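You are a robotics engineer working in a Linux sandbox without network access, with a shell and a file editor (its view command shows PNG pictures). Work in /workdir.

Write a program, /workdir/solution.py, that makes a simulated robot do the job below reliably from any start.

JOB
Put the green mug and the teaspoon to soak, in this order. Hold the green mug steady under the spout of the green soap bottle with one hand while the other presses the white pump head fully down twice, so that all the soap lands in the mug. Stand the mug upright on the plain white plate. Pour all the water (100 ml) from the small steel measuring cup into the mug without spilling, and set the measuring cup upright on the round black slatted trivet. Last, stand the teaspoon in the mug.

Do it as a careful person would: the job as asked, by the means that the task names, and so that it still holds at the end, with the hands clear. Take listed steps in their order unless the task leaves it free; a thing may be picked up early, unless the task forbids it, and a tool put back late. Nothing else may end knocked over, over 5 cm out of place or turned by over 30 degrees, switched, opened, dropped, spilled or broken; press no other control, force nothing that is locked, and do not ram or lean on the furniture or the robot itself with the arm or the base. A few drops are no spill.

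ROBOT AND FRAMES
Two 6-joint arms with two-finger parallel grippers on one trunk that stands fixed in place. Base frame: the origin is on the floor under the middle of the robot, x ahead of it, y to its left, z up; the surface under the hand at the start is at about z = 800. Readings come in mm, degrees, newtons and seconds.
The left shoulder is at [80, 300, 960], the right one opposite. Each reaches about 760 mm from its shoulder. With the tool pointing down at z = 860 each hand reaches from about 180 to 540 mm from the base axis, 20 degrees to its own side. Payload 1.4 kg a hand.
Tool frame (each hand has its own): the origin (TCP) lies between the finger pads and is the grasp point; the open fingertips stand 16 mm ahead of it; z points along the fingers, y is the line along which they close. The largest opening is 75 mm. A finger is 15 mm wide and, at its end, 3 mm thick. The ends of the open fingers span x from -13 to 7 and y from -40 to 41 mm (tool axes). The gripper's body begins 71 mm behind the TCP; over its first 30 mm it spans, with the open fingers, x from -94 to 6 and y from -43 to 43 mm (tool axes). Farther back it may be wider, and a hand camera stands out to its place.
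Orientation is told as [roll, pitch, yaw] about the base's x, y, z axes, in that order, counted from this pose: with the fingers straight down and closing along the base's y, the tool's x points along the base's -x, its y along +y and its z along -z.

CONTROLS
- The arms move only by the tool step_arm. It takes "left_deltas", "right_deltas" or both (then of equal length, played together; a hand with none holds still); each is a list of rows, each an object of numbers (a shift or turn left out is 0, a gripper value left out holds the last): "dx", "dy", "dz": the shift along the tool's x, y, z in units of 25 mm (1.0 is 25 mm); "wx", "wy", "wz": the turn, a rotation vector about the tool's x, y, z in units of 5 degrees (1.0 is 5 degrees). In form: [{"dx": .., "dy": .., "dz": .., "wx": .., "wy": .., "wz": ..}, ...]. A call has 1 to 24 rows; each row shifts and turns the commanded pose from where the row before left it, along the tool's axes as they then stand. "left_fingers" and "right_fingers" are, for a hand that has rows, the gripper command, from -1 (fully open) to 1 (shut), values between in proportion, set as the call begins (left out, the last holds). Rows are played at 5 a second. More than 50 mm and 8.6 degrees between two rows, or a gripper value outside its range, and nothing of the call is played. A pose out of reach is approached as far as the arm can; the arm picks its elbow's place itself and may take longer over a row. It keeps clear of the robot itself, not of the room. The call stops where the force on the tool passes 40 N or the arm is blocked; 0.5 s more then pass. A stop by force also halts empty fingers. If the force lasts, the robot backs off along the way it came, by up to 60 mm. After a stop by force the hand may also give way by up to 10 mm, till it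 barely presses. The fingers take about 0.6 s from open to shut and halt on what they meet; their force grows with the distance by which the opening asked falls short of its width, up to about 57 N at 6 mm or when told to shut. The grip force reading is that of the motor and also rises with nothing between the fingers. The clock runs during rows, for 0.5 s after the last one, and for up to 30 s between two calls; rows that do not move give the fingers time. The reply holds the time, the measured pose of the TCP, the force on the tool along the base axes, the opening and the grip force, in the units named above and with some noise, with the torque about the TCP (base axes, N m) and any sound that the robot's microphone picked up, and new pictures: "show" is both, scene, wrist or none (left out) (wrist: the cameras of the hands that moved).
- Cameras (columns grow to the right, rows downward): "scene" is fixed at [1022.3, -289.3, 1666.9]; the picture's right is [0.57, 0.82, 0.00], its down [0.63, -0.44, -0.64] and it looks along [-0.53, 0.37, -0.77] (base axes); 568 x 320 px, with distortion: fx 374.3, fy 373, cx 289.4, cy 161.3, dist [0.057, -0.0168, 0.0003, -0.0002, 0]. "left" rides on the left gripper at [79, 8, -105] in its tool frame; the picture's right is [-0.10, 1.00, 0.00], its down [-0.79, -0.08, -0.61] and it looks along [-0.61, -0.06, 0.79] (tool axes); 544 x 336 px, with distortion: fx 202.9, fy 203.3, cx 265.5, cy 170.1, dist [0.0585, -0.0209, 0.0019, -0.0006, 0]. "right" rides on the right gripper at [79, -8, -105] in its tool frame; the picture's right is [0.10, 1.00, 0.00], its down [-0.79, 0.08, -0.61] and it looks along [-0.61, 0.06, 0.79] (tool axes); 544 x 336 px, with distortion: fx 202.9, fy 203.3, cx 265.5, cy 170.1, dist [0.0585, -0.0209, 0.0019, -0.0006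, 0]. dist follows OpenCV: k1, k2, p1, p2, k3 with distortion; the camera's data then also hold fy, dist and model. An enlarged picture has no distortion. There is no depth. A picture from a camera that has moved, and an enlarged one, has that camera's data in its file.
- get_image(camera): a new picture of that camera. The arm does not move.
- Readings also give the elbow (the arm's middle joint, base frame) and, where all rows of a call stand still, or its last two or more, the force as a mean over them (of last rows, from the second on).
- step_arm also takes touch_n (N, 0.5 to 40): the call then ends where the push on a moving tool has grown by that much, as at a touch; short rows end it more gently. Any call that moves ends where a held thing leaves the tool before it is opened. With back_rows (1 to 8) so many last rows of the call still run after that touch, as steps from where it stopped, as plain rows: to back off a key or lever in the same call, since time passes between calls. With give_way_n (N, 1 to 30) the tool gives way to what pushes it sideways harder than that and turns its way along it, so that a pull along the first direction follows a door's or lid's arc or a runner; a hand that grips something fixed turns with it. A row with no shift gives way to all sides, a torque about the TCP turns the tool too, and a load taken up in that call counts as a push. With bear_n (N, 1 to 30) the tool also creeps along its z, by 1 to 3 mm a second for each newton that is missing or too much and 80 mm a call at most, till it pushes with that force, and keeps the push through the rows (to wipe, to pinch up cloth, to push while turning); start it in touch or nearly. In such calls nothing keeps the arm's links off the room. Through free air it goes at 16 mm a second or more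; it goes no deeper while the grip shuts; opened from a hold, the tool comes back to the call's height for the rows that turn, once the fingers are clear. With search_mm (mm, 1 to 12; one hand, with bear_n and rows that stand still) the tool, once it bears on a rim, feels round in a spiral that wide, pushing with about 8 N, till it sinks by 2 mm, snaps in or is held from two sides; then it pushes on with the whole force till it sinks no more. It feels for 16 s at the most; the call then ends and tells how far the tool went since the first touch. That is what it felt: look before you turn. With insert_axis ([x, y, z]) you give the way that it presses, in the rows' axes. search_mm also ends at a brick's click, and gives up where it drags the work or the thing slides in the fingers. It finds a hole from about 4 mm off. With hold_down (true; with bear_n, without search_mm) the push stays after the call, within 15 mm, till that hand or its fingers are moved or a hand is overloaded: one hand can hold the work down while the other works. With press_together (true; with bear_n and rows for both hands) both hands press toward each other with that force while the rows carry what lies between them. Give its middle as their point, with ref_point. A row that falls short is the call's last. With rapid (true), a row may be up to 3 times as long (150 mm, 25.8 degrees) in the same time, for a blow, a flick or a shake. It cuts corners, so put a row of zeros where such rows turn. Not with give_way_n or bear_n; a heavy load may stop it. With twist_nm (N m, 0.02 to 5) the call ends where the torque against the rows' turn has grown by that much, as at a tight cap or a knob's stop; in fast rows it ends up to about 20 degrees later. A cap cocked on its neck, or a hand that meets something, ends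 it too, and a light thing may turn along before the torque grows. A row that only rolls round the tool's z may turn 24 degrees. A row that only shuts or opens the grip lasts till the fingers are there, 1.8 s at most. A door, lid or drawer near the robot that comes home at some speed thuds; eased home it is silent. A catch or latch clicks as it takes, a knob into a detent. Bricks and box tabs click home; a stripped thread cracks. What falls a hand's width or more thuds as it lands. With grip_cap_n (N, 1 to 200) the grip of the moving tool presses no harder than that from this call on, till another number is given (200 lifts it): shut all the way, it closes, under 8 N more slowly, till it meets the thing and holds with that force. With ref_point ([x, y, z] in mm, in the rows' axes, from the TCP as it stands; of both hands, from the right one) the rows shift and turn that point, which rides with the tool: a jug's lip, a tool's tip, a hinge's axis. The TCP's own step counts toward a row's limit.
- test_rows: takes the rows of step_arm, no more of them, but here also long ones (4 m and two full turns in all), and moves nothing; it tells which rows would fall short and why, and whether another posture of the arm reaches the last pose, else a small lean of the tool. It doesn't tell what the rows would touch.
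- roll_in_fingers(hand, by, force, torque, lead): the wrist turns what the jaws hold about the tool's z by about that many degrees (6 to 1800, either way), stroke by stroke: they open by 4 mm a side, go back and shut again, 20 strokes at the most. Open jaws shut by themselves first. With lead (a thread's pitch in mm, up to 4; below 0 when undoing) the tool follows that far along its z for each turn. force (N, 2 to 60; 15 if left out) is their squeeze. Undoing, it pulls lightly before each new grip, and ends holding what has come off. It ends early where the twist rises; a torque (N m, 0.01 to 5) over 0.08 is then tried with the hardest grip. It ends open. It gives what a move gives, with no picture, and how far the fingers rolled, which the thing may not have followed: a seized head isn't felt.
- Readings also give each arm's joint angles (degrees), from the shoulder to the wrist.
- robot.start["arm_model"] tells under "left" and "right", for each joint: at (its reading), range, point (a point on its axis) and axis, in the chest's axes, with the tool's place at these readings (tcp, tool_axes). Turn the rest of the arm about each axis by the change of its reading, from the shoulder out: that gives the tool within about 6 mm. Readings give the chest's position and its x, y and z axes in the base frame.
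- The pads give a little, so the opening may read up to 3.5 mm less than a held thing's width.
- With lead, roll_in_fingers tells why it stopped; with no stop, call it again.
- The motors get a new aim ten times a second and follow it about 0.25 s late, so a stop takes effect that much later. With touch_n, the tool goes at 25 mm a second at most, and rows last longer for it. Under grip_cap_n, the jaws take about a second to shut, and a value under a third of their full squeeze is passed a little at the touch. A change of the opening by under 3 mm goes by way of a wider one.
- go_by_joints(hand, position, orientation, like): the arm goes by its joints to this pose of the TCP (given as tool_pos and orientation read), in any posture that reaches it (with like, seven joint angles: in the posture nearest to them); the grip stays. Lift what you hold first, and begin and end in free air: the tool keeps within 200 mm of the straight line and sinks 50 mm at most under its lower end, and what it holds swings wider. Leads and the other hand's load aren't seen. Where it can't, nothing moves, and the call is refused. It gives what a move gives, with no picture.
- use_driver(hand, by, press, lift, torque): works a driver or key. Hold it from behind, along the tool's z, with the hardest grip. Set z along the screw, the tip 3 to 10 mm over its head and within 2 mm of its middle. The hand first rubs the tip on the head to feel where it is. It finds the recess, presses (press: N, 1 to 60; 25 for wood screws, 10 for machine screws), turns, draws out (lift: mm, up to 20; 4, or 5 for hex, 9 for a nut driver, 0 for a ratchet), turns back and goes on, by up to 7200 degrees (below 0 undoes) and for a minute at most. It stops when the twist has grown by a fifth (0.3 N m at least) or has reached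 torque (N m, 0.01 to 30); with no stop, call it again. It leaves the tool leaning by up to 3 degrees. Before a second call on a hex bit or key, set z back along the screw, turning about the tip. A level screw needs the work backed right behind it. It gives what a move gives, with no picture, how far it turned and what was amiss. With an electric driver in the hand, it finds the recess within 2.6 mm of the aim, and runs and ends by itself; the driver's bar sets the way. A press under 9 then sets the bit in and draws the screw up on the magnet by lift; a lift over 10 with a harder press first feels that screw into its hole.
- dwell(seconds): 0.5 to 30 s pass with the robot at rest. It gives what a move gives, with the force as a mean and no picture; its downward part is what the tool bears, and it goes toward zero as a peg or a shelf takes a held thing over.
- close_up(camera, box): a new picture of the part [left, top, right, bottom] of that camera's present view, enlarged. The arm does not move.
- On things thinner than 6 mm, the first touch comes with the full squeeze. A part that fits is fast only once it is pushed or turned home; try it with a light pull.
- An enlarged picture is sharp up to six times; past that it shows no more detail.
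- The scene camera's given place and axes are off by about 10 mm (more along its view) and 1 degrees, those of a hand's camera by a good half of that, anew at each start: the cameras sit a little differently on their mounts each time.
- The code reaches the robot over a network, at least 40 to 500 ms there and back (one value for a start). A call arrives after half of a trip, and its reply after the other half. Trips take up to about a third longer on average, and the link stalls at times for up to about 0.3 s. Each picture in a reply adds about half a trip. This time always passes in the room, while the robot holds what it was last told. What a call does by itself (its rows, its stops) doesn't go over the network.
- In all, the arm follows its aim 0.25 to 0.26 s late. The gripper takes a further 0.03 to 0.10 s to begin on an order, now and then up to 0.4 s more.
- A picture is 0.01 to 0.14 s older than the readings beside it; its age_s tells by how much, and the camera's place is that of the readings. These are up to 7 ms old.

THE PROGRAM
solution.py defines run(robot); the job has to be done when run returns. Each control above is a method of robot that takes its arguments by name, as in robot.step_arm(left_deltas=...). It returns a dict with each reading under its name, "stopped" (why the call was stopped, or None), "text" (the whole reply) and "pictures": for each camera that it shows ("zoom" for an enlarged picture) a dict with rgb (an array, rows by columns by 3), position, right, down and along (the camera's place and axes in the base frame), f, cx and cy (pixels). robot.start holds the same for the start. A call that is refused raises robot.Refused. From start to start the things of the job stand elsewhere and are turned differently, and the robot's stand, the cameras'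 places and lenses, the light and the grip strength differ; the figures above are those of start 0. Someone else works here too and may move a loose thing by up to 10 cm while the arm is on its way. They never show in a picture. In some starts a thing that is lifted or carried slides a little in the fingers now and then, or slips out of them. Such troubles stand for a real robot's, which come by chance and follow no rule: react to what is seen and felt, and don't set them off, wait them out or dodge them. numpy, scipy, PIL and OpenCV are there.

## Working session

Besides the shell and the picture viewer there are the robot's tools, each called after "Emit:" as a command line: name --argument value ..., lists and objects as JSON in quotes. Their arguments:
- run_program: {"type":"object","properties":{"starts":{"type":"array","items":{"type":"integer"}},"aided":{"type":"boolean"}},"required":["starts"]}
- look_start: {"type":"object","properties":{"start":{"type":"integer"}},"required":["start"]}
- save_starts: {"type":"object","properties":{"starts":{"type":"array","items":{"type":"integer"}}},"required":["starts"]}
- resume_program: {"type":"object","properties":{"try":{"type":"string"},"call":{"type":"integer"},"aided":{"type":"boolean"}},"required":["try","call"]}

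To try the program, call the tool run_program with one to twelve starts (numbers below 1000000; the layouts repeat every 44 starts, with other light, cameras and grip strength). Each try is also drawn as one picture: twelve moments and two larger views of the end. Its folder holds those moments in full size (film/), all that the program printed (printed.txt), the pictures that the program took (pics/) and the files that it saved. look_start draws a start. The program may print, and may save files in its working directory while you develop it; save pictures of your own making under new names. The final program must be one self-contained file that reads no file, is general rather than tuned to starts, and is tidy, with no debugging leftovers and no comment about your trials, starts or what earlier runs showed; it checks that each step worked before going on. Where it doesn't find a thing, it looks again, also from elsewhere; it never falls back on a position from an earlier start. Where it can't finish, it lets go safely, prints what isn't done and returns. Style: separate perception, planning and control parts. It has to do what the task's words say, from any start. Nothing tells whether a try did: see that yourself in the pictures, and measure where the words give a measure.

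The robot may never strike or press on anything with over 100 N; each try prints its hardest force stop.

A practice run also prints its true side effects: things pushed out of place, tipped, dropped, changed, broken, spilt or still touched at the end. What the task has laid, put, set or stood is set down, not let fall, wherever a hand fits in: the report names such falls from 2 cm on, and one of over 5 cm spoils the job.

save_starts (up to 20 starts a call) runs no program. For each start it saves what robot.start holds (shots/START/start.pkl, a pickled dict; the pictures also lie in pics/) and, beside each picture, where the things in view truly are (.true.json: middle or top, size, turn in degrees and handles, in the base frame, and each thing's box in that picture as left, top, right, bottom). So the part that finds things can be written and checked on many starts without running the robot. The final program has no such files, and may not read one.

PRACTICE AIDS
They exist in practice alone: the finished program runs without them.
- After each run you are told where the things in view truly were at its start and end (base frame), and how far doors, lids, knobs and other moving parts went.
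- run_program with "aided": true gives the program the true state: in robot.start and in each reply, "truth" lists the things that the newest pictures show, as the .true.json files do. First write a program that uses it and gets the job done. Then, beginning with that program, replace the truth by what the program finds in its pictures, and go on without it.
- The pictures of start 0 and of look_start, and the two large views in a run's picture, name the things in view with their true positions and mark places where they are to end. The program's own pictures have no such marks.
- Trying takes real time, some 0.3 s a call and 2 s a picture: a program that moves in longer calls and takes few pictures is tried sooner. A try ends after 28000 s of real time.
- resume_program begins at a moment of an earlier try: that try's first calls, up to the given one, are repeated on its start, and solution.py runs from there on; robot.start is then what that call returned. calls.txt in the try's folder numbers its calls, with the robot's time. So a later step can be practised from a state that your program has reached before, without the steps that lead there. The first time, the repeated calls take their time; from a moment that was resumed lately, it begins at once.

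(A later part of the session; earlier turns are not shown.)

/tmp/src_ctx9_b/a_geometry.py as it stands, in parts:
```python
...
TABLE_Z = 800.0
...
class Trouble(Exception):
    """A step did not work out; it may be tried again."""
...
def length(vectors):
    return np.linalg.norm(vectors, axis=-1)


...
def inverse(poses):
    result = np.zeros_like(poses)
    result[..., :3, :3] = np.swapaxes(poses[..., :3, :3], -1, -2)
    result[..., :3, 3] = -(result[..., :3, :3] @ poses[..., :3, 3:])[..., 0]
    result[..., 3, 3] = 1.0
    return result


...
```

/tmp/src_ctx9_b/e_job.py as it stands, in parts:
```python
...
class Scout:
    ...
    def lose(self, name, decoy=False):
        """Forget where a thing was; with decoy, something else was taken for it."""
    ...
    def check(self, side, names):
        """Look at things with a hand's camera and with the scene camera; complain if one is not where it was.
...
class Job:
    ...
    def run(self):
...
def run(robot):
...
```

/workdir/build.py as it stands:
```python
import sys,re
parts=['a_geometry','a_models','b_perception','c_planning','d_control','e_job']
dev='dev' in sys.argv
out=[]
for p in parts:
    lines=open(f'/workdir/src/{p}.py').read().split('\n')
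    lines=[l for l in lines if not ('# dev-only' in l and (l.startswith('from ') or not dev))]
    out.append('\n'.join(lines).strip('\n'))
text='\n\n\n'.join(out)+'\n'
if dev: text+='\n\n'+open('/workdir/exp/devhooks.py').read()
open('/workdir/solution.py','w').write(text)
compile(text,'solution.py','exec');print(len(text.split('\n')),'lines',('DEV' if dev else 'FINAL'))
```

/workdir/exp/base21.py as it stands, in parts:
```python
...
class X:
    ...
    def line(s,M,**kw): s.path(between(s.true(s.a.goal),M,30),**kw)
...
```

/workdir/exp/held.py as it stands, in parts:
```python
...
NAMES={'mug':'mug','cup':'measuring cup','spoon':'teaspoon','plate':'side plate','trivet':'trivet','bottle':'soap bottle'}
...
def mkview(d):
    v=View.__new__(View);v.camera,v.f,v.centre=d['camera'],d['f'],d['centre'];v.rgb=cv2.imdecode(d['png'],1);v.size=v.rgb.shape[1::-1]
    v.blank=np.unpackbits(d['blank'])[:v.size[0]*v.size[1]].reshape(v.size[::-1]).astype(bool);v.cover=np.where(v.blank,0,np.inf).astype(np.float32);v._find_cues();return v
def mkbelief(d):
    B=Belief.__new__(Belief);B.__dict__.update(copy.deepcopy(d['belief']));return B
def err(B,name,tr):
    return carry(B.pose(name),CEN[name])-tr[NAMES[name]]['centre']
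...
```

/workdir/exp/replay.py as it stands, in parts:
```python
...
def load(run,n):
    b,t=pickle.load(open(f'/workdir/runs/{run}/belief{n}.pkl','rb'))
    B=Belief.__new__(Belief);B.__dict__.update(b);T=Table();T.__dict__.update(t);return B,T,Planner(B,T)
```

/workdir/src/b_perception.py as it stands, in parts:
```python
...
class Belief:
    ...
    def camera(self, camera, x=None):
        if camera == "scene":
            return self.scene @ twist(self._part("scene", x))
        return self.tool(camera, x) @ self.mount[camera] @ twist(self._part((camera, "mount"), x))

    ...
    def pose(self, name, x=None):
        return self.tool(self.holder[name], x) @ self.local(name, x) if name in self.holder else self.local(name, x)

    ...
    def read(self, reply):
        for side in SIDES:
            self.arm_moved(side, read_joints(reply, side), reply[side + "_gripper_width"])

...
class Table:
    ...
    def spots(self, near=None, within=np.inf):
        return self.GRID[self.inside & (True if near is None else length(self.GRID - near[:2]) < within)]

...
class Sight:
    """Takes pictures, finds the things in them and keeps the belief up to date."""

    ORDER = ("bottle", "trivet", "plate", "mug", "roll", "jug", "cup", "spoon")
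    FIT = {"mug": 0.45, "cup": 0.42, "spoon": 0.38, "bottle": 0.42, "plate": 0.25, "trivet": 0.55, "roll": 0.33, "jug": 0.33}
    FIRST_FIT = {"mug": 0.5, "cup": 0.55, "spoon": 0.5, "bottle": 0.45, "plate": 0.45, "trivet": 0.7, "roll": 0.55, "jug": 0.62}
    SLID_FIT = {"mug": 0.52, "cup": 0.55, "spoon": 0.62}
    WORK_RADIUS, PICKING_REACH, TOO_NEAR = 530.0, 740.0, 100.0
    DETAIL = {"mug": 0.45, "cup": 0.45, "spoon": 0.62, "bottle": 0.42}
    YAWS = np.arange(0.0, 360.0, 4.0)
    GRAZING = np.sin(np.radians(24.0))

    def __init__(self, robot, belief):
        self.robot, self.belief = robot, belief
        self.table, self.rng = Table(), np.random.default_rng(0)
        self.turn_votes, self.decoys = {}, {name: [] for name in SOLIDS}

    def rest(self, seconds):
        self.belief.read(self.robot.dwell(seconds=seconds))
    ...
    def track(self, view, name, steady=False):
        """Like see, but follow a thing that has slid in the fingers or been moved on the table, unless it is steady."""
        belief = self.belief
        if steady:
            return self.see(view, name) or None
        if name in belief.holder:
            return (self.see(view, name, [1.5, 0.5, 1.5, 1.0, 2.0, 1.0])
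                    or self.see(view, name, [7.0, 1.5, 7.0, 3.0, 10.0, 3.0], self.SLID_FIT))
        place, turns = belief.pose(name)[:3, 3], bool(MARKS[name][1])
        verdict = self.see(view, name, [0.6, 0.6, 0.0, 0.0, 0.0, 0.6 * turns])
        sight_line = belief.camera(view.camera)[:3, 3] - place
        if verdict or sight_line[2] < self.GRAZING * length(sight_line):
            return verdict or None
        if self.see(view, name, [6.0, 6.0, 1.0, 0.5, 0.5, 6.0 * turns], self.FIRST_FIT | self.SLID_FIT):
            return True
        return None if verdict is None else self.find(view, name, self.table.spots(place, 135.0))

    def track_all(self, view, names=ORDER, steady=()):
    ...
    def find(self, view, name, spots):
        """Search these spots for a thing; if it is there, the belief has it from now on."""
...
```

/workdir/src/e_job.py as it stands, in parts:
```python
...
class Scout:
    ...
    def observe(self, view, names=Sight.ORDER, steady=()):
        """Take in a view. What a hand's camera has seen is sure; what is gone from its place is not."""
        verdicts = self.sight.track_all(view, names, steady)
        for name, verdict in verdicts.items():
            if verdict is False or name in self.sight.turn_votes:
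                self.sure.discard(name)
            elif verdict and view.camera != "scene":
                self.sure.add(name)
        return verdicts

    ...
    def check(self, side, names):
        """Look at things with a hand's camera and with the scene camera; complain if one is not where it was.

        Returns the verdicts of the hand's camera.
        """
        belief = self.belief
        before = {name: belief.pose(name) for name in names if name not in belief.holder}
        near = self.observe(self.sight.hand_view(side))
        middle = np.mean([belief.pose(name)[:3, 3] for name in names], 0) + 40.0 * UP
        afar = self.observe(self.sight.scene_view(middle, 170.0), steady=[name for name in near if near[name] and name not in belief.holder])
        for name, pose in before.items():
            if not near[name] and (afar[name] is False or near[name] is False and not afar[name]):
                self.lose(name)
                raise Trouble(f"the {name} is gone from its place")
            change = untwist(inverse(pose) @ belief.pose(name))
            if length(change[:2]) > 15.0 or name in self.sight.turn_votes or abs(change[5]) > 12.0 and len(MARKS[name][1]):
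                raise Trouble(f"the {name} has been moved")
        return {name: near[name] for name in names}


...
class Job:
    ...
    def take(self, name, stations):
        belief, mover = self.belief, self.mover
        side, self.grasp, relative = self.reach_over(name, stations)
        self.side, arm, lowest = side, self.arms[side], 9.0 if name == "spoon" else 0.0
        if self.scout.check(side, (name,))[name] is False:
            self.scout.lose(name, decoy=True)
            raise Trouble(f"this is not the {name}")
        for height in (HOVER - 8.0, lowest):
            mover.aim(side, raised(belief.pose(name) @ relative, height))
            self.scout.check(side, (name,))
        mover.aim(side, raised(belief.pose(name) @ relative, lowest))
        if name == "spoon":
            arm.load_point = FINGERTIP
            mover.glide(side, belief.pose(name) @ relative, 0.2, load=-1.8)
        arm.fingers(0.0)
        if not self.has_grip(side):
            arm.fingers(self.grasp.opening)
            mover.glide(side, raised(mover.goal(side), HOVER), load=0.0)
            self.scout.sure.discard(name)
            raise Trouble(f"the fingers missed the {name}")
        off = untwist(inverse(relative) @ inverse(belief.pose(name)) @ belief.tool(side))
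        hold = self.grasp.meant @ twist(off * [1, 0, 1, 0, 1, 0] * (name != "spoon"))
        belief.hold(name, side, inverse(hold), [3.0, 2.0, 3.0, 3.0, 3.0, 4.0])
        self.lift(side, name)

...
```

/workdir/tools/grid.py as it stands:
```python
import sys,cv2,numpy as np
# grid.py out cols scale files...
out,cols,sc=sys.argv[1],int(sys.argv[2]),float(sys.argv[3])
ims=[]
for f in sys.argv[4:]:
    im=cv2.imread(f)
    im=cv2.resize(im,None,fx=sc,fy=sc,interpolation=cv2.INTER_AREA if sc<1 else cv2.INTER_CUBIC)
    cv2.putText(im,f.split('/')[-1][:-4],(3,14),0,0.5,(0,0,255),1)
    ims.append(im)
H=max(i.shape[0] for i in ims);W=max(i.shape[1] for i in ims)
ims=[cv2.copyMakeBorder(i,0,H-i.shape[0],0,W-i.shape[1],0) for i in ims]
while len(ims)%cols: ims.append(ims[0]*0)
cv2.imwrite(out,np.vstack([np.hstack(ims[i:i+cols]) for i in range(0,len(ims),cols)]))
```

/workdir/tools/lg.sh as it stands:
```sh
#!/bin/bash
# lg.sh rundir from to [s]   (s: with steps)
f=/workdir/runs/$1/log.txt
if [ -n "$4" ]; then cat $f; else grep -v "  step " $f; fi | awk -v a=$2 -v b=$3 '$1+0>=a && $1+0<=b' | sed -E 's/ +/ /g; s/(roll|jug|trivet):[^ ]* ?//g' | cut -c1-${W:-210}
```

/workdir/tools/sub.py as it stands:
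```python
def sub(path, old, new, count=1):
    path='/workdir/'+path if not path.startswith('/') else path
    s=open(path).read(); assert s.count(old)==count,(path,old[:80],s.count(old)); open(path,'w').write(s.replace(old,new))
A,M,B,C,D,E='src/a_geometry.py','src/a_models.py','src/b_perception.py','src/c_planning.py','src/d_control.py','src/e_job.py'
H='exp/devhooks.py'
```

```bash
cd /workdir; python3 tools/grid.py view/g1.png 2 0.8 runs/038_start117/v107.jpg runs/038_start117/v109.jpg runs/038_start117/v113.jpg runs/038_start117/v115.jpg
```

```text
(no output)
```

View /workdir/view/g1.png

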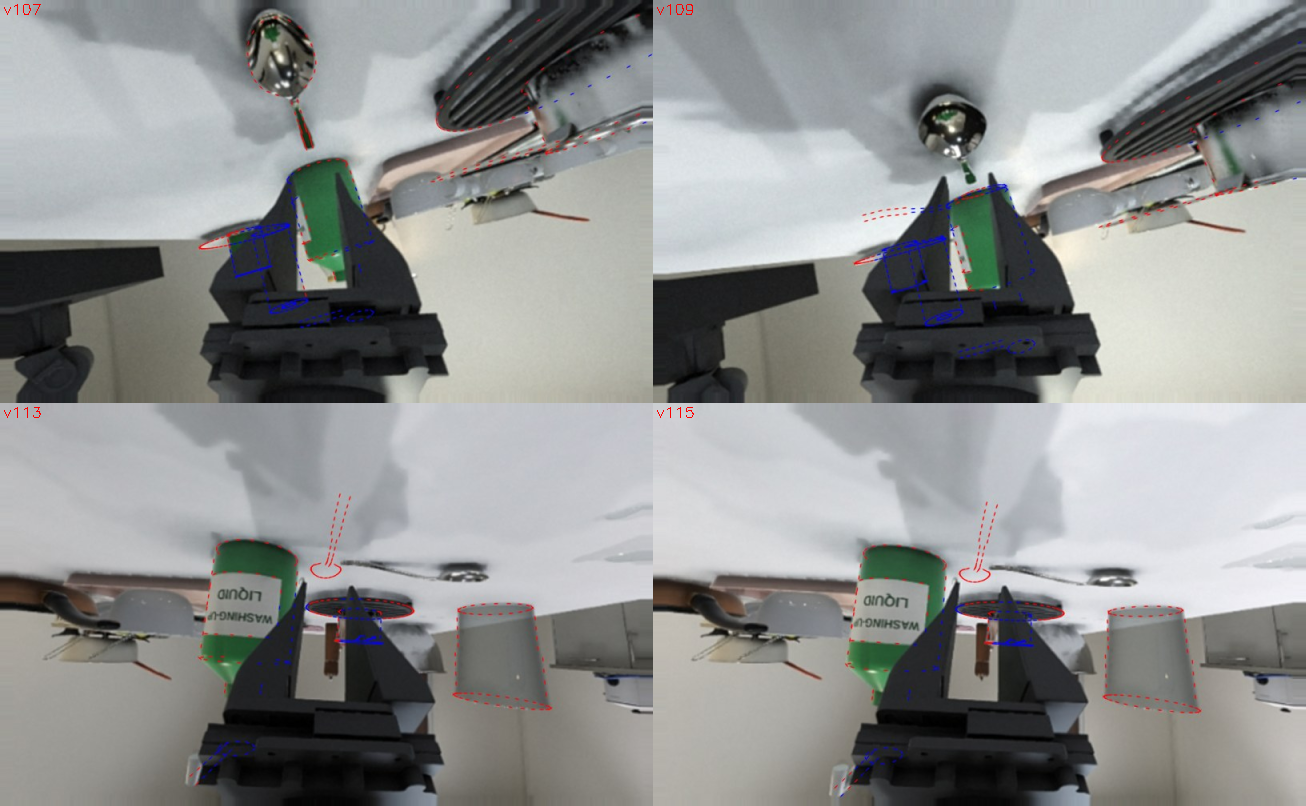

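```bash
cd /workdir/exp; cat > free.py <<'E'
from held import *
def one(run):
    out=[]
    for f in sorted(glob.glob(f'/workdir/runs/{run}/track*.pkl')):
        d=pickle.load(open(f,'rb'));B=mkbelief(d);S=Sight(None,B);S.turn_votes=copy.deepcopy(d['votes']);v=mkview(d);tr=d['truth']
        for name in S.ORDER:
            if name not in d['names'] or name not in B.anchor or name in B.holder or name not in NAMES or NAMES[name] not in tr: continue
            e0=length(err(B,name,tr)[:2]);P=B.pose(name);line=B.camera(v.camera)[:3,3]-P[:3,3];depth=(inverse(B.camera(v.camera))@P)[2,3]
            S.last=None;r=S.track(v,name,name in d['steady'])
            if S.last is not None: out.append((run[2]+run[9:],d['n'],v.camera!='scene',name,r,S.last.fit,S.last.share,e0,length(err(B,name,tr)[:2]),depth,np.degrees(np.arcsin(line[2]/length(line)))))
    return out
if __name__=='__main__':
    from multiprocessing import Pool
    runs=[r.split('/')[-1] for r in sorted(glob.glob('/workdir/runs/'+(sys.argv[1] if len(sys.argv)>1 else '03[89]_*')))]
    res=sum(Pool(2).map(one,runs,1),[]);pickle.dump(res,open('/tmp/free.pkl','wb'))
    for name in NAMES:
        for hand in (0,1):
            rs=[r for r in res if r[3]==name and r[2]==hand and r[7]<14]
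            print(name,'hand' if hand else 'scene',len(rs),'T/N/F',[sum(r[4] is x for r in rs) for x in (True,None,False)],'err %.2f'%np.sqrt(np.mean([r[8]**2 for r in rs])),end=' | ')
        print()
    for r in res:
        if r[7]<14 and (r[4] is False or r[8]>r[7]+8): print('%s/%d hand%d %s %s fit %.2f/%.1f err %d->%d depth %d elev %d'%r)
E
time python3 free.py;  cp /tmp/src_ctx9_b/b_perception.py ../src/; python3 free.py; cp /tmp/b_new.py ../src/b_perception.py
```

```text
mug scene 233 T/N/F [220, 13, 0] err 3.99 | mug hand 246 T/N/F [225, 20, 1] err 4.43 | 
cup scene 325 T/N/F [307, 18, 0] err 4.22 | cup hand 328 T/N/F [298, 30, 0] err 4.89 | 
spoon scene 373 T/N/F [332, 41, 0] err 4.85 | spoon hand 310 T/N/F [260, 50, 0] err 5.04 | 
plate scene 388 T/N/F [350, 38, 0] err 4.06 | plate hand 290 T/N/F [188, 102, 0] err 4.46 | 
trivet scene 211 T/N/F [163, 48, 0] err 5.19 | trivet hand 434 T/N/F [327, 107, 0] err 5.37 | 
bottle scene 571 T/N/F [508, 63, 0] err 4.02 | bottle hand 436 T/N/F [338, 98, 0] err 4.60 | 
8100/117 hand1 mug False fit 0.46/1.0 err 3->3 depth 393 elev 83
mug scene 233 T/N/F [220, 13, 0] err 3.99 | mug hand 246 T/N/F [222, 23, 1] err 4.43 | 
cup scene 325 T/N/F [307, 18, 0] err 4.22 | cup hand 328 T/N/F [294, 34, 0] err 4.89 | 
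spoon scene 373 T/N/F [332, 41, 0] err 4.85 | spoon hand 310 T/N/F [259, 51, 0] err 6.94 | 
plate scene 388 T/N/F [350, 38, 0] err 4.06 | plate hand 294 T/N/F [188, 106, 0] err 4.45 | 
trivet scene 211 T/N/F [163, 48, 0] err 5.19 | trivet hand 441 T/N/F [331, 110, 0] err 5.41 | 
bottle scene 571 T/N/F [510, 61, 0] err 4.02 | bottle hand 436 T/N/F [334, 102, 0] err 4.60 | 
8100/117 hand1 mug False fit 0.47/1.0 err 3->3 depth 393 elev 83
8117/109 hand1 spoon True fit 0.53/0.6 err 7->84 depth 102 elev 30
real	3m39.416s
user	5m25.064s
sys	0m1.755s
```

```bash
cd /workdir; python3 - <<'E'
import glob,re
n=0
for d in sorted(glob.glob('runs/03[3-8]_start*')):
    L=open(d+'/log.txt').read().split('\n')
    for i,l in enumerate(L):
        if ' PICK ' in l:
            name=l.split()[2];n+=1
            vs=[x for x in L[i+1:i+6] if ' view ' in x][:2]
            def ok(x):
                m=re.search(name+r':(\S+)',x)
                return bool(m) and any(p[0] not in 'F?-' for p in m.group(1).split(','))
            if len(vs)==2 and not any(map(ok,vs)): print(d,l[:30],[(re.search(name+r':(\S+)',x) or [0,''])[1] for x in vs],[re.sub(' +',' ',x)[-50:] for x in L[i+1:i+6] if 'check' in x or 'TROUBLE' in x][:1])
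print(n)
E
```

```text
runs/038_start117  570.3 PICK spoon right 15 [2. ['F-0.27/1.0/1', '?0.09/0.2/0,?0.05/0.2/0'] ["spoon': None} | spoon err[-35 -77 0] y-95 tilt 0/0"]
334
```

```bash
cd /workdir; PYTHONPATH=tools:$PYTHONPATH python3 - <<'E'
from sub import *
sub(E,'''        Returns the verdicts of the hand's camera.
''','''        Returns for each whether it was seen: None if neither camera can tell, False if the hand's camera denies it.
''')
sub(E,'''                raise Trouble(f"the {name} has been moved")
        return {name: near[name] for name in names}
''','''                self.sure.discard(name)
                raise Trouble(f"the {name} has been moved")
        return {name: afar[name] if near[name] is None else near[name] for name in names}
''')
sub(E,'''        if self.scout.check(side, (name,))[name] is False:
            self.scout.lose(name, decoy=True)
            raise Trouble(f"this is not the {name}")
''','''        seen = self.scout.check(side, (name,))[name]
        if not seen:
            self.scout.lose(name, decoy=seen is False)
            raise Trouble(f"the {name} is not seen under the hand")
''')
sub(B,'''        sight_line = belief.camera(view.camera)[:3, 3] - place
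        if verdict or sight_line[2] < self.GRAZING * length(sight_line):
            return verdict or None
''','''        if verdict or self._grazing(view, place):
            return verdict or None
''')
sub(B,'''        return None if verdict is None else self.find(view, name, self.table.spots(place, 135.0))
''','''        spots = self.table.spots(place, 135.0)
        return None if verdict is None else self.find(view, name, spots[~self._grazing(view, spots)])

    def _grazing(self, view, places):
        """Whether a view meets the table at too flat an angle at these places."""
        eye = self.belief.camera(view.camera)[:3, 3]
        return eye[2] - TABLE_Z < self.GRAZING * length(places[..., :2] - eye[:2])
''')
sub(B,"GRAZING = np.sin(np.radians(24.0))","GRAZING = np.tan(np.radians(24.0))")
sub(B,"530.0, 740.0, 100.0","530.0, 740.0, 115.0")
E
python3 build.py dev
```

```text
2457 lines DEV
```

Emit:
run_program --starts '[115,109,121,122,123,124,125,126,127,128,129,130]' --aided true

```text
start 115: the program ran to its end; ended at 695 s after 457 calls; force stops 0; side effects: none; picture: runs/039_start115/film.png
truly, at the start (base frame, mm): mug middle [591.0, -179.0, 847.0], turned -147.0 degrees; soap pump middle [756.0, -22.0, 965.0], slid to -0.0 (shut 0.0, open 13.0); side plate middle [779.0, -288.0, 810.0], turned -72.0 degrees; measuring cup middle [446.0, 45.0, 826.0], turned -148.0 degrees; trivet middle [771.0, 177.0, 809.0], turned 135.0 degrees; teaspoon middle [566.0, 192.0, 807.0], turned -157.0 degrees; measuring jug middle [658.0, 375.0, 872.0], turned 95.0 degrees
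truly, at the end (base frame, mm): mug middle [762.0, -289.0, 854.0], turned 179.0 degrees; soap pump middle [756.0, -22.0, 965.0], slid to -0.0 (shut 0.0, open 13.0); side plate middle [779.0, -288.0, 810.0], turned -72.0 degrees; measuring cup middle [736.0, 169.0, 844.0], turned -164.0 degrees; trivet middle [771.0, 177.0, 809.0], turned 135.0 degrees; teaspoon middle [787.0, -309.0, 878.0], turned 97.0 degrees
truly, parts that move: soap pump slides from 0 (shut) to 13 (open) mm: -0 at the start, -0 to 2.9 on the way, -0 at the end
teaspoon in the mug: the right arm was stopped: stopped in row 8 (right hand): the held thing left the tool; the commanded pose is now the measured one
All done.

start 109: the program ran to its end; ended at 500 s after 356 calls; force stops 0; side effects: none; picture: runs/039_start109/film.png
truly, at the start (base frame, mm): mug middle [420.0, 62.0, 847.0], turned 97.0 degrees; soap pump middle [569.0, -50.0, 965.0], slid to -0.0 (shut 0.0, open 13.0); side plate middle [417.0, -276.0, 810.0], turned -165.0 degrees; measuring cup middle [426.0, 239.0, 826.0], turned 103.0 degrees; trivet middle [751.0, 61.0, 809.0], turned 178.0 degrees; teaspoon middle [629.0, 291.0, 807.0], turned 102.0 degrees; kitchen roll middle [370.0, -500.0, 915.0], turned 90.0 degrees; soap bottle middle [580.0, -50.0, 866.0], turned 0.0 degrees; plastic cup middle [773.0, -274.0, 841.0], turned 65.0 degrees; measuring jug middle [780.0, 300.0, 872.0], turned 50.0 degrees; small tray middle [767.0, -224.0, 810.0], turned 90.0 degrees; frying pan middle [736.0, -466.0, 840.0], turned 109.0 degrees
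truly, at the end (base frame, mm): mug middle [403.0, -254.0, 854.0], turned 120.0 degrees; soap pump middle [569.0, -50.0, 965.0], slid to -0.0 (shut 0.0, open 13.0); side plate middle [417.0, -276.0, 810.0], turned -165.0 degrees; measuring cup middle [695.0, 77.0, 844.0], turned 164.0 degrees; trivet middle [751.0, 61.0, 809.0], turned 178.0 degrees; teaspoon middle [429.0, -284.0, 877.0], turned 138.0 degrees; kitchen roll middle [370.0, -500.0, 915.0], turned 90.0 degrees
truly, parts that move: soap pump slides from 0 (shut) to 13 (open) mm: -0 at the start, -0 to 2.9 on the way, -0 at the end; thermometer button slides from 0 (shut) to 2 (open) mm: -0 at the start, -0 to -0 on the way, -0 at the end
All done.

start 121: the program ran to its end; ended at 499 s after 344 calls; force stops 0; side effects: none; picture: runs/039_start121/film.png
truly, at the start (base frame, mm): mug middle [385.0, -78.0, 847.0], turned 96.0 degrees; soap pump middle [519.0, -150.0, 965.0], slid to -0.0 (shut 0.0, open 13.0); side plate middle [383.0, -383.0, 810.0], turned -174.0 degrees; measuring cup middle [360.0, 116.0, 826.0], turned 53.0 degrees; trivet middle [731.0, -50.0, 809.0], turned 81.0 degrees; teaspoon middle [544.0, -19.0, 807.0], turned -11.0 degrees; soap bottle middle [530.0, -150.0, 866.0], turned 0.0 degrees; kitchen roll middle [320.0, -600.0, 915.0], turned 90.0 degrees; small tray middle [717.0, -324.0, 810.0], turned 90.0 degrees; plastic cup middle [723.0, -374.0, 841.0], turned 65.0 degrees; measuring jug middle [730.0, 200.0, 872.0], turned 50.0 degrees
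truly, at the end (base frame, mm): mug middle [398.0, -381.0, 854.0], turned 16.0 degrees; soap pump middle [519.0, -150.0, 965.0], slid to -0.0 (shut 0.0, open 13.0); side plate middle [383.0, -383.0, 810.0], turned -174.0 degrees; measuring cup middle [694.0, -52.0, 844.0], turned -179.0 degrees; trivet middle [731.0, -50.0, 809.0], turned 81.0 degrees; teaspoon middle [394.0, -368.0, 877.0], turned -134.0 degrees; kitchen roll middle [320.0, -600.0, 915.0], turned 90.0 degrees
truly, parts that move: soap pump slides from 0 (shut) to 13 (open) mm: -0 at the start, -0 to 2.9 on the way, -0 at the end; thermometer button slides from 0 (shut) to 2 (open) mm: -0 at the start, -0 to -0 on the way, -0 at the end
All done.

start 122: the program ran to its end; ended at 408 s after 232 calls; force stops 0; side effects: measuring cup tipped; measuring cup is still touched; picture: runs/039_start122/film.png
truly, at the start (base frame, mm): mug middle [353.0, -166.0, 847.0], turned -18.0 degrees; soap pump middle [519.0, -150.0, 965.0], slid to -0.0 (shut 0.0, open 13.0); side plate middle [440.0, -350.0, 810.0], turned 90.0 degrees; measuring cup middle [374.0, 110.0, 826.0], turned 154.0 degrees; trivet middle [709.0, -26.0, 809.0], turned 84.0 degrees; teaspoon middle [554.0, 222.0, 807.0], turned -88.0 degrees; soap bottle middle [530.0, -150.0, 866.0], turned 0.0 degrees; kitchen roll middle [320.0, -600.0, 915.0], turned 90.0 degrees; small tray middle [717.0, -324.0, 810.0], turned 90.0 degrees; plastic cup middle [723.0, -374.0, 841.0], turned 65.0 degrees; measuring jug middle [730.0, 200.0, 872.0], turned 50.0 degrees
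truly, at the end (base frame, mm): mug middle [466.0, -347.0, 854.0], turned 9.0 degrees; soap pump middle [519.0, -150.0, 965.0], slid to -0.0 (shut 0.0, open 13.0); side plate middle [440.0, -350.0, 810.0], turned 90.0 degrees; measuring cup middle [453.0, -308.0, 955.0], turned 100.0 degrees; trivet middle [709.0, -26.0, 809.0], turned 84.0 degrees; teaspoon middle [554.0, 222.0, 807.0], turned -88.0 degrees; soap bottle middle [530.0, -150.0, 866.0], turned 0.0 degrees; kitchen roll middle [320.0, -600.0, 915.0], turned 90.0 degrees; small tray middle [717.0, -324.0, 810.0], turned 90.0 degrees; plastic cup middle [723.0, -374.0, 841.0], turned 65.0 degrees
truly, parts that move: soap pump slides from 0 (shut) to 13 (open) mm: -0 at the start, -0 to 3.6 on the way, -0 at the end; thermometer button slides from 0 (shut) to 2 (open) mm: -0 at the start, -0 to -0 on the way, -0 at the end
water in the mug: the left arm does not reach
water in the mug: there is no place for the cup
water in the mug: there is no place for the cup
water in the mug: there is no place for the cup
water in the mug: there is no place for the cup
water in the mug: there is no place for the cup
water in the mug: there is no place for the cup
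water in the mug: there is no place for the cup
water in the mug: there is no place for the cup
Giving up: there is no place for the cup
clearing the left hand: there is no place for the cup
Not done: water in the mug, measuring cup on the trivet, teaspoon in the mug

start 123: the program ran to its end; ended at 355 s after 217 calls; force stops 0; side effects: stored mug tipped; stored mug was dropped, not set down; picture: runs/039_start123/film.png
truly, at the start (base frame, mm): mug middle [580.0, -216.0, 847.0], turned -132.0 degrees; soap pump middle [756.0, -93.0, 965.0], slid to -0.0 (shut 0.0, open 13.0); side plate middle [785.0, -382.0, 810.0], turned -23.0 degrees; measuring cup middle [403.0, -39.0, 826.0], turned 176.0 degrees; trivet middle [815.0, 138.0, 809.0], turned 59.0 degrees; teaspoon middle [531.0, 77.0, 807.0], turned 39.0 degrees; measuring jug middle [658.0, 304.0, 872.0], turned 95.0 degrees; soap bottle middle [764.0, -85.0, 866.0], turned 45.0 degrees
truly, at the end (base frame, mm): mug middle [661.0, -215.0, 831.0], turned -58.0 degrees; soap pump middle [756.0, -93.0, 965.0], slid to -0.0 (shut 0.0, open 13.0); side plate middle [785.0, -382.0, 810.0], turned -23.0 degrees; measuring cup middle [403.0, -39.0, 826.0], turned 176.0 degrees; trivet middle [815.0, 138.0, 809.0], turned 59.0 degrees; teaspoon middle [531.0, 77.0, 807.0], turned 39.0 degrees
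truly, parts that move: soap pump slides from 0 (shut) to 13 (open) mm: -0 at the start, -0 to -0 on the way, -0 at the end
soap in the mug: the right arm was stopped: stopped in row 12 (right hand): the held thing left the tool; the commanded pose is now the measured one
Giving up: the mug was not found
Not done: soap in the mug, mug on the plate, water in the mug, measuring cup on the trivet, teaspoon in the mug

start 124: the program ran to its end; ended at 528 s after 339 calls; force stops 0; side effects: spilled 100 ml or g; measuring cup was dropped, not set down; something was spilt; picture: runs/039_start124/film.png
truly, at the start (base frame, mm): mug middle [459.0, 131.0, 847.0], turned -79.0 degrees; soap pump middle [569.0, 100.0, 965.0], slid to -0.0 (shut 0.0, open 13.0); side plate middle [382.0, -112.0, 810.0], turned -113.0 degrees; measuring cup middle [415.0, 328.0, 826.0], turned -142.0 degrees; trivet middle [785.0, 222.0, 809.0], turned -180.0 degrees; teaspoon middle [594.0, 399.0, 807.0], turned 173.0 degrees; kitchen roll middle [370.0, -350.0, 915.0], turned 90.0 degrees; soap bottle middle [580.0, 100.0, 866.0], turned 0.0 degrees; plastic cup middle [773.0, -124.0, 841.0], turned 65.0 degrees; measuring jug middle [780.0, 450.0, 872.0], turned 50.0 degrees; frying pan middle [736.0, -316.0, 840.0], turned 109.0 degrees; small tray middle [767.0, -74.0, 810.0], turned 90.0 degrees
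truly, at the end (base frame, mm): mug middle [369.0, -126.0, 854.0], turned -134.0 degrees; soap pump middle [569.0, 100.0, 965.0], slid to -0.0 (shut 0.0, open 13.0); side plate middle [382.0, -112.0, 810.0], turned -114.0 degrees; trivet middle [785.0, 222.0, 809.0], turned -180.0 degrees; teaspoon middle [594.0, 399.0, 807.0], turned 173.0 degrees; kitchen roll middle [370.0, -350.0, 915.0], turned 90.0 degrees; skimmer middle [400.0, -650.0, 809.0], turned 90.0 degrees
truly, parts that move: soap pump slides from 0 (shut) to 13 (open) mm: -0 at the start, -0 to 3.6 on the way, -0 at the end
water in the mug: the cup is no longer in the fingers
water in the mug: the cup is gone from its place
water in the mug: no hand gets at the cup
Giving up: the cup was not found
Not done: water in the mug, measuring cup on the trivet, teaspoon in the mug

start 125: the program ran to its end; ended at 746 s after 497 calls; force stops 0; side effects: none; picture: runs/039_start125/film.png
truly, at the start (base frame, mm): mug middle [351.0, -151.0, 847.0], turned 41.0 degrees; soap pump middle [519.0, -150.0, 965.0], slid to -0.0 (shut 0.0, open 13.0); side plate middle [342.0, -389.0, 810.0], turned -71.0 degrees; measuring cup middle [295.0, 146.0, 826.0], turned 173.0 degrees; trivet middle [739.0, -37.0, 809.0], turned -172.0 degrees; teaspoon middle [552.0, 72.0, 807.0], turned 139.0 degrees; soap bottle middle [530.0, -150.0, 866.0], turned 0.0 degrees; kitchen roll middle [320.0, -600.0, 915.0], turned 90.0 degrees; small tray middle [717.0, -324.0, 810.0], turned 90.0 degrees; plastic cup middle [723.0, -374.0, 841.0], turned 65.0 degrees; measuring jug middle [730.0, 200.0, 872.0], turned 50.0 degrees
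truly, at the end (base frame, mm): mug middle [369.0, -377.0, 854.0], turned 24.0 degrees; soap pump middle [519.0, -150.0, 965.0], slid to -0.0 (shut 0.0, open 13.0); side plate middle [342.0, -389.0, 810.0], turned -71.0 degrees; measuring cup middle [666.0, -31.0, 844.0], turned -165.0 degrees; trivet middle [739.0, -37.0, 809.0], turned -172.0 degrees; teaspoon middle [365.0, -402.0, 877.0], turned 128.0 degrees; kitchen roll middle [320.0, -600.0, 915.0], turned 90.0 degrees
truly, parts that move: soap pump slides from 0 (shut) to 13 (open) mm: -0 at the start, -0 to 2.9 on the way, -0 at the end; thermometer button slides from 0 (shut) to 2 (open) mm: -0 at the start, -0 to -0 on the way, -0 at the end
water in the mug: the cup is no longer in the fingers
teaspoon in the mug: the right arm was stopped: stopped in row 8 (right hand): the held thing left the tool; the commanded pose is now the measured one
teaspoon in the mug: the spoon is not seen under the hand
All done.

start 126: the program ran to its end; ended at 471 s after 321 calls; force stops 0; side effects: none; picture: runs/039_start126/film.png
truly, at the start (base frame, mm): mug middle [422.0, 130.0, 847.0], turned 179.0 degrees; soap pump middle [569.0, 100.0, 965.0], slid to -0.0 (shut 0.0, open 13.0); side plate middle [421.0, -93.0, 810.0], turned 177.0 degrees; measuring cup middle [416.0, 269.0, 826.0], turned 160.0 degrees; trivet middle [767.0, 200.0, 809.0], turned 110.0 degrees; teaspoon middle [591.0, 308.0, 807.0], turned -86.0 degrees; kitchen roll middle [370.0, -350.0, 915.0], turned 90.0 degrees; soap bottle middle [580.0, 100.0, 866.0], turned 0.0 degrees; plastic cup middle [773.0, -124.0, 841.0], turned 65.0 degrees; measuring jug middle [780.0, 450.0, 872.0], turned 50.0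 degrees; frying pan middle [736.0, -316.0, 840.0], turned 109.0 degrees; small tray middle [767.0, -74.0, 810.0], turned 90.0 degrees; skimmer middle [400.0, -650.0, 809.0], turned 90.0 degrees
truly, at the end (base frame, mm): mug middle [407.0, -83.0, 854.0], turned 150.0 degrees; soap pump middle [569.0, 100.0, 965.0], slid to -0.0 (shut 0.0, open 13.0); side plate middle [421.0, -93.0, 810.0], turned 177.0 degrees; measuring cup middle [728.0, 199.0, 844.0], turned 180.0 degrees; trivet middle [767.0, 200.0, 809.0], turned 110.0 degrees; teaspoon middle [421.0, -108.0, 875.0], turned 66.0 degrees; kitchen roll middle [370.0, -350.0, 915.0], turned 90.0 degrees; skimmer middle [400.0, -650.0, 809.0], turned 90.0 degrees
truly, parts that move: soap pump slides from 0 (shut) to 13 (open) mm: -0 at the start, -0 to 3 on the way, -0 at the end
All done.

start 127: the program ran to its end; ended at 294 s after 168 calls; force stops 0; side effects: stored mug is still touched; picture: runs/039_start127/film.png
truly, at the start (base frame, mm): mug middle [285.0, -175.0, 847.0], turned 141.0 degrees; soap pump middle [469.0, -200.0, 965.0], slid to -0.0 (shut 0.0, open 13.0); side plate middle [329.0, -464.0, 810.0], turned -96.0 degrees; measuring cup middle [403.0, -10.0, 826.0], turned -2.0 degrees; trivet middle [671.0, -125.0, 809.0], turned 1.0 degrees; teaspoon middle [480.0, 180.0, 807.0], turned 89.0 degrees; soap bottle middle [480.0, -200.0, 866.0], turned 0.0 degrees; small tray middle [667.0, -374.0, 810.0], turned 90.0 degrees; plastic cup middle [673.0, -424.0, 841.0], turned 65.0 degrees; measuring jug middle [680.0, 150.0, 872.0], turned 50.0 degrees; kitchen roll middle [270.0, -650.0, 915.0], turned 90.0 degrees; probe thermometer middle [830.0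, -390.0, 813.0], turned 86.0 degrees
truly, at the end (base frame, mm): mug middle [294.0, -176.0, 905.0], turned -165.0 degrees; soap pump middle [469.0, -200.0, 965.0], slid to -0.0 (shut 0.0, open 13.0); side plate middle [329.0, -464.0, 810.0], turned -96.0 degrees; measuring cup middle [403.0, -10.0, 826.0], turned -2.0 degrees; trivet middle [671.0, -125.0, 809.0], turned 1.0 degrees; teaspoon middle [480.0, 180.0, 807.0], turned 89.0 degrees; soap bottle middle [480.0, -200.0, 866.0], turned 0.0 degrees
truly, parts that move: soap pump slides from 0 (shut) to 13 (open) mm: -0 at the start, -0 to -0 on the way, -0 at the end
soap in the mug: something holds the right hand up
soap in the mug: something holds the right hand up
soap in the mug: something holds the right hand up
soap in the mug: something holds the right hand up
soap in the mug: something holds the right hand up
soap in the mug: something holds the right hand up
soap in the mug: something holds the right hand up
soap in the mug: something holds the right hand up
soap in the mug: something holds the right hand up
Giving up: something holds the right hand up
clearing the right hand: something holds the right hand up
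Not done: soap in the mug, mug on the plate, water in the mug, measuring cup on the trivet, teaspoon in the mug

start 128: the program ran to its end; ended at 585 s after 361 calls; force stops 0; side effects: none; picture: runs/039_start128/film.png
truly, at the start (base frame, mm): mug middle [415.0, -179.0, 847.0], turned -29.0 degrees; soap pump middle [569.0, -200.0, 965.0], slid to -0.0 (shut 0.0, open 13.0); side plate middle [372.0, -430.0, 810.0], turned -90.0 degrees; measuring cup middle [376.0, -20.0, 826.0], turned -88.0 degrees; trivet middle [751.0, -93.0, 809.0], turned 15.0 degrees; teaspoon middle [610.0, 165.0, 807.0], turned 59.0 degrees; soap bottle middle [580.0, -200.0, 866.0], turned 0.0 degrees; kitchen roll middle [370.0, -650.0, 915.0], turned 90.0 degrees; small tray middle [767.0, -374.0, 810.0], turned 90.0 degrees; plastic cup middle [773.0, -424.0, 841.0], turned 65.0 degrees; measuring jug middle [780.0, 150.0, 872.0], turned 50.0 degrees
truly, at the end (base frame, mm): mug middle [400.0, -427.0, 854.0], turned 11.0 degrees; soap pump middle [569.0, -200.0, 965.0], slid to -0.0 (shut 0.0, open 13.0); side plate middle [372.0, -430.0, 810.0], turned -90.0 degrees; measuring cup middle [693.0, -84.0, 844.0], turned -178.0 degrees; trivet middle [751.0, -93.0, 809.0], turned 15.0 degrees; teaspoon middle [394.0, -448.0, 877.0], turned 120.0 degrees; kitchen roll middle [370.0, -650.0, 915.0], turned 90.0 degrees
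truly, parts that move: soap pump slides from 0 (shut) to 13 (open) mm: -0 at the start, -0 to 2.3 on the way, -0 at the end; thermometer button slides from 0 (shut) to 2 (open) mm: -0 at the start, -0 to -0 on the way, -0 at the end
All done.

start 129: the program ran to its end; ended at 613 s after 355 calls; force stops 0; side effects: none; picture: runs/039_start129/film.png
truly, at the start (base frame, mm): mug middle [422.0, -132.0, 847.0], turned -1.0 degrees; soap pump middle [519.0, -250.0, 965.0], slid to -0.0 (shut 0.0, open 13.0); side plate middle [378.0, -440.0, 810.0], turned 179.0 degrees; measuring cup middle [329.0, 42.0, 826.0], turned 164.0 degrees; trivet middle [724.0, -172.0, 809.0], turned 92.0 degrees; teaspoon middle [549.0, 89.0, 807.0], turned -125.0 degrees; soap bottle middle [530.0, -250.0, 866.0], turned 0.0 degrees; small tray middle [717.0, -424.0, 810.0], turned 90.0 degrees; plastic cup middle [723.0, -474.0, 841.0], turned 65.0 degrees; measuring jug middle [730.0, 100.0, 872.0], turned 50.0 degrees; kitchen roll middle [320.0, -700.0, 915.0], turned 90.0 degrees
truly, at the end (base frame, mm): mug middle [401.0, -437.0, 854.0], turned 11.0 degrees; soap pump middle [519.0, -251.0, 965.0], slid to -0.0 (shut 0.0, open 13.0); side plate middle [378.0, -440.0, 810.0], turned 179.0 degrees; measuring cup middle [641.0, -183.0, 844.0], turned 179.0 degrees; trivet middle [724.0, -172.0, 809.0], turned 92.0 degrees; teaspoon middle [392.0, -458.0, 876.0], turned 127.0 degrees; kitchen roll middle [320.0, -700.0, 915.0], turned 90.0 degrees
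truly, parts that move: soap pump slides from 0 (shut) to 13 (open) mm: -0 at the start, -0 to 2.9 on the way, -0 at the end; thermometer button slides from 0 (shut) to 2 (open) mm: -0 at the start, -0 to -0 on the way, -0 at the end
All done.

start 130: the program ran to its end; ended at 697 s after 480 calls; force stops 0; side effects: none; picture: runs/039_start130/film.png
truly, at the start (base frame, mm): mug middle [634.0, -109.0, 847.0], turned 50.0 degrees; soap pump middle [756.0, -22.0, 965.0], slid to -0.0 (shut 0.0, open 13.0); side plate middle [783.0, -306.0, 810.0], turned -39.0 degrees; measuring cup middle [599.0, 17.0, 826.0], turned -139.0 degrees; trivet middle [771.0, 177.0, 809.0], turned 135.0 degrees; teaspoon middle [472.0, 223.0, 807.0], turned 128.0 degrees; measuring jug middle [658.0, 375.0, 872.0], turned 95.0 degrees
truly, at the end (base frame, mm): mug middle [771.0, -306.0, 854.0], turned -180.0 degrees; soap pump middle [757.0, -22.0, 965.0], slid to -0.0 (shut 0.0, open 13.0); side plate middle [783.0, -306.0, 810.0], turned -39.0 degrees; measuring cup middle [732.0, 188.0, 844.0], turned 165.0 degrees; trivet middle [771.0, 177.0, 809.0], turned 135.0 degrees; teaspoon middle [800.0, -317.0, 874.0], turned 136.0 degrees
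truly, parts that move: soap pump slides from 0 (shut) to 13 (open) mm: -0 at the start, -0 to 2.9 on the way, -0 at the end
teaspoon in the mug: the spoon needs another way
All done.
```

```bash
cd /workdir; f() { sed -E 's/(bottle|plate|spoon):[^ ]* ?//g; s/; the commanded.*//'; }; grep -n "PICK\|TROUBLE\|BROUGHT" runs/039_start122/log.txt | head -12; W=180 tools/lg.sh 039_start122 352 400 s | f | head -50
```

```text
72: 131.8 PICK mug right 21 [3.5 3.7 3.7] [-0. -0.  0.]
104: 174.3 BROUGHT mug SoapStation () 23 2.9
177: 284.1 BROUGHT mug Station ('plate',) 0 0.0
207: 326.3 PICK cup left 6 [4.  4.3 inf] [-0.  0.  0.]
242: 372.0 BROUGHT cup PourStation ('mug',) 500 1.7
267: 408.1 TROUBLE the left arm does not reach
275: 408.1 BROUGHT cup Station () None inf
282: 408.1 BROUGHT cup Station () None inf
284: 408.1 BROUGHT cup Station () None 1.8
285: 408.1 TROUBLE there is no place for the cup
293: 408.1 BROUGHT cup Station () None inf
300: 408.1 BROUGHT cup Station () None inf
 352.3 step l 7 [333. 130.2 847.1] w 17.8 F [ 1.2 0.9 -3.5] 
 355.4 step l 12 [333.9 129.9 891.8] w 17.8 F [-0.2 -0.3 -5.2] 
 356.7 view 55 left mug:?0.44/1.0/1 cup:0.66/0.7/0 
 356.7 view 56 scene cup:0.89/0.8/1 
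 356.7 check left {'cup': True} | cup err[-1 -2 1] y0 tilt 1/0
 356.7 route left 2 m26 gaps [32.3 24. ] to [-61.1 59.8 32.2 33.7 13.6 9.2]
 362.9 step l 17 [ 310.2 -118.7 1024.4] w 17.8 F [-1.8 2.7 -3.4] 
 365.7 step l 10 [ 365.2 -194.5 1021.4] w 17.8 F [-2.9 6.5 -2.7] 
 367.0 view 57 left mug:0.83/1.0/7 cup:0.67/0.6/0 
 367.0 view 58 scene mug:0.83/1.0/2 cup:0.71/0.6/0 
 367.0 check left {'mug': True} | mug err[-3 -3 0] y-1 tilt 0/0
 372.0 step l 13 [ 409. -263.9 979.4] w 17.8 F [ 2.3 -3. -0.4] 
 372.0 BROUGHT cup PourStation ('mug',) 500 1.7
 373.2 view 59 left mug:0.79/0.9/1 cup:0.61/0.6/0 
 373.2 view 60 scene mug:0.74/0.8/1 cup:0.70/0.8/0 
 373.2 check left {'cup': True, 'mug': True} | cup err[-4 -2 0] y0 tilt 1/2 | mug err[-2 -3 0] y0 tilt 0/0
 376.8 step l 6 [ 410.7 -263.7 963.8] w 17.8 F [ 2.4 -6.6 -1. ] 
 377.9 step l 2 [ 412.3 -262.4 965. ] w 17.8 F [-0.7 0.2 -2.8] 
 377.9 settled left miss 2.0 W 1.8
 379.2 view 61 left mug:0.75/0.9/5 cup:0.71/0.6/0 
 379.2 view 62 scene mug:0.73/0.6/0 cup:0.74/0.8/0 
 379.2 check left {'cup': True, 'mug': True} | cup err[-3 -3 0] y0 tilt 0/1 | mug err[-2 -3 0] y0 tilt 0/0
 384.1 step l 13 [ 426.9 -256.2 983.4] w 17.8 F [0.4 0.2 0.3] 
 385.7 step l 4 [ 427.3 -256.3 968.1] w 17.8 F [-0.7 3.1 0.1] 
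 387.2 step l 4 [ 425.8 -257.9 969.3] w 17.8 F [-4.4 9.1 -3.9] 
 388.4 step l 2 [ 425.6 -257.5 970.2] w 17.8 F [ 2. -2.3 -1. ] 
 388.4 settled left miss 1.4 W 1.7
 389.7 view 63 left mug:0.80/1.0/0 cup:0.63/0.6/0 
 389.7 view 64 scene mug:0.69/0.6/0 cup:0.77/0.8/0 
 389.7 check left {'cup': True, 'mug': True} | cup err[-4 -2 0] y0 tilt 21/21 | mug err[-2 -3 0] y0 tilt 0/0
 393.0 step l 5 [ 424.7 -259.5 969.5] w 17.8 F [-5.3 10.1 -4.5] 
 394.1 step l 2 [ 424.7 -259.8 968.7] w 17.8 F [-0.1 0.7 -1.3] 
 395.3 step l 2 [ 424.2 -258.7 966. ] w 17.8 F [ 5.5 -10.3 -0.5] 
 396.4 step l 2 [ 424. -257.8 969.9] w 17.8 F [-0.5 2.1 -4.3] 
 396.4 settled left miss 1.5 W 2.2
```

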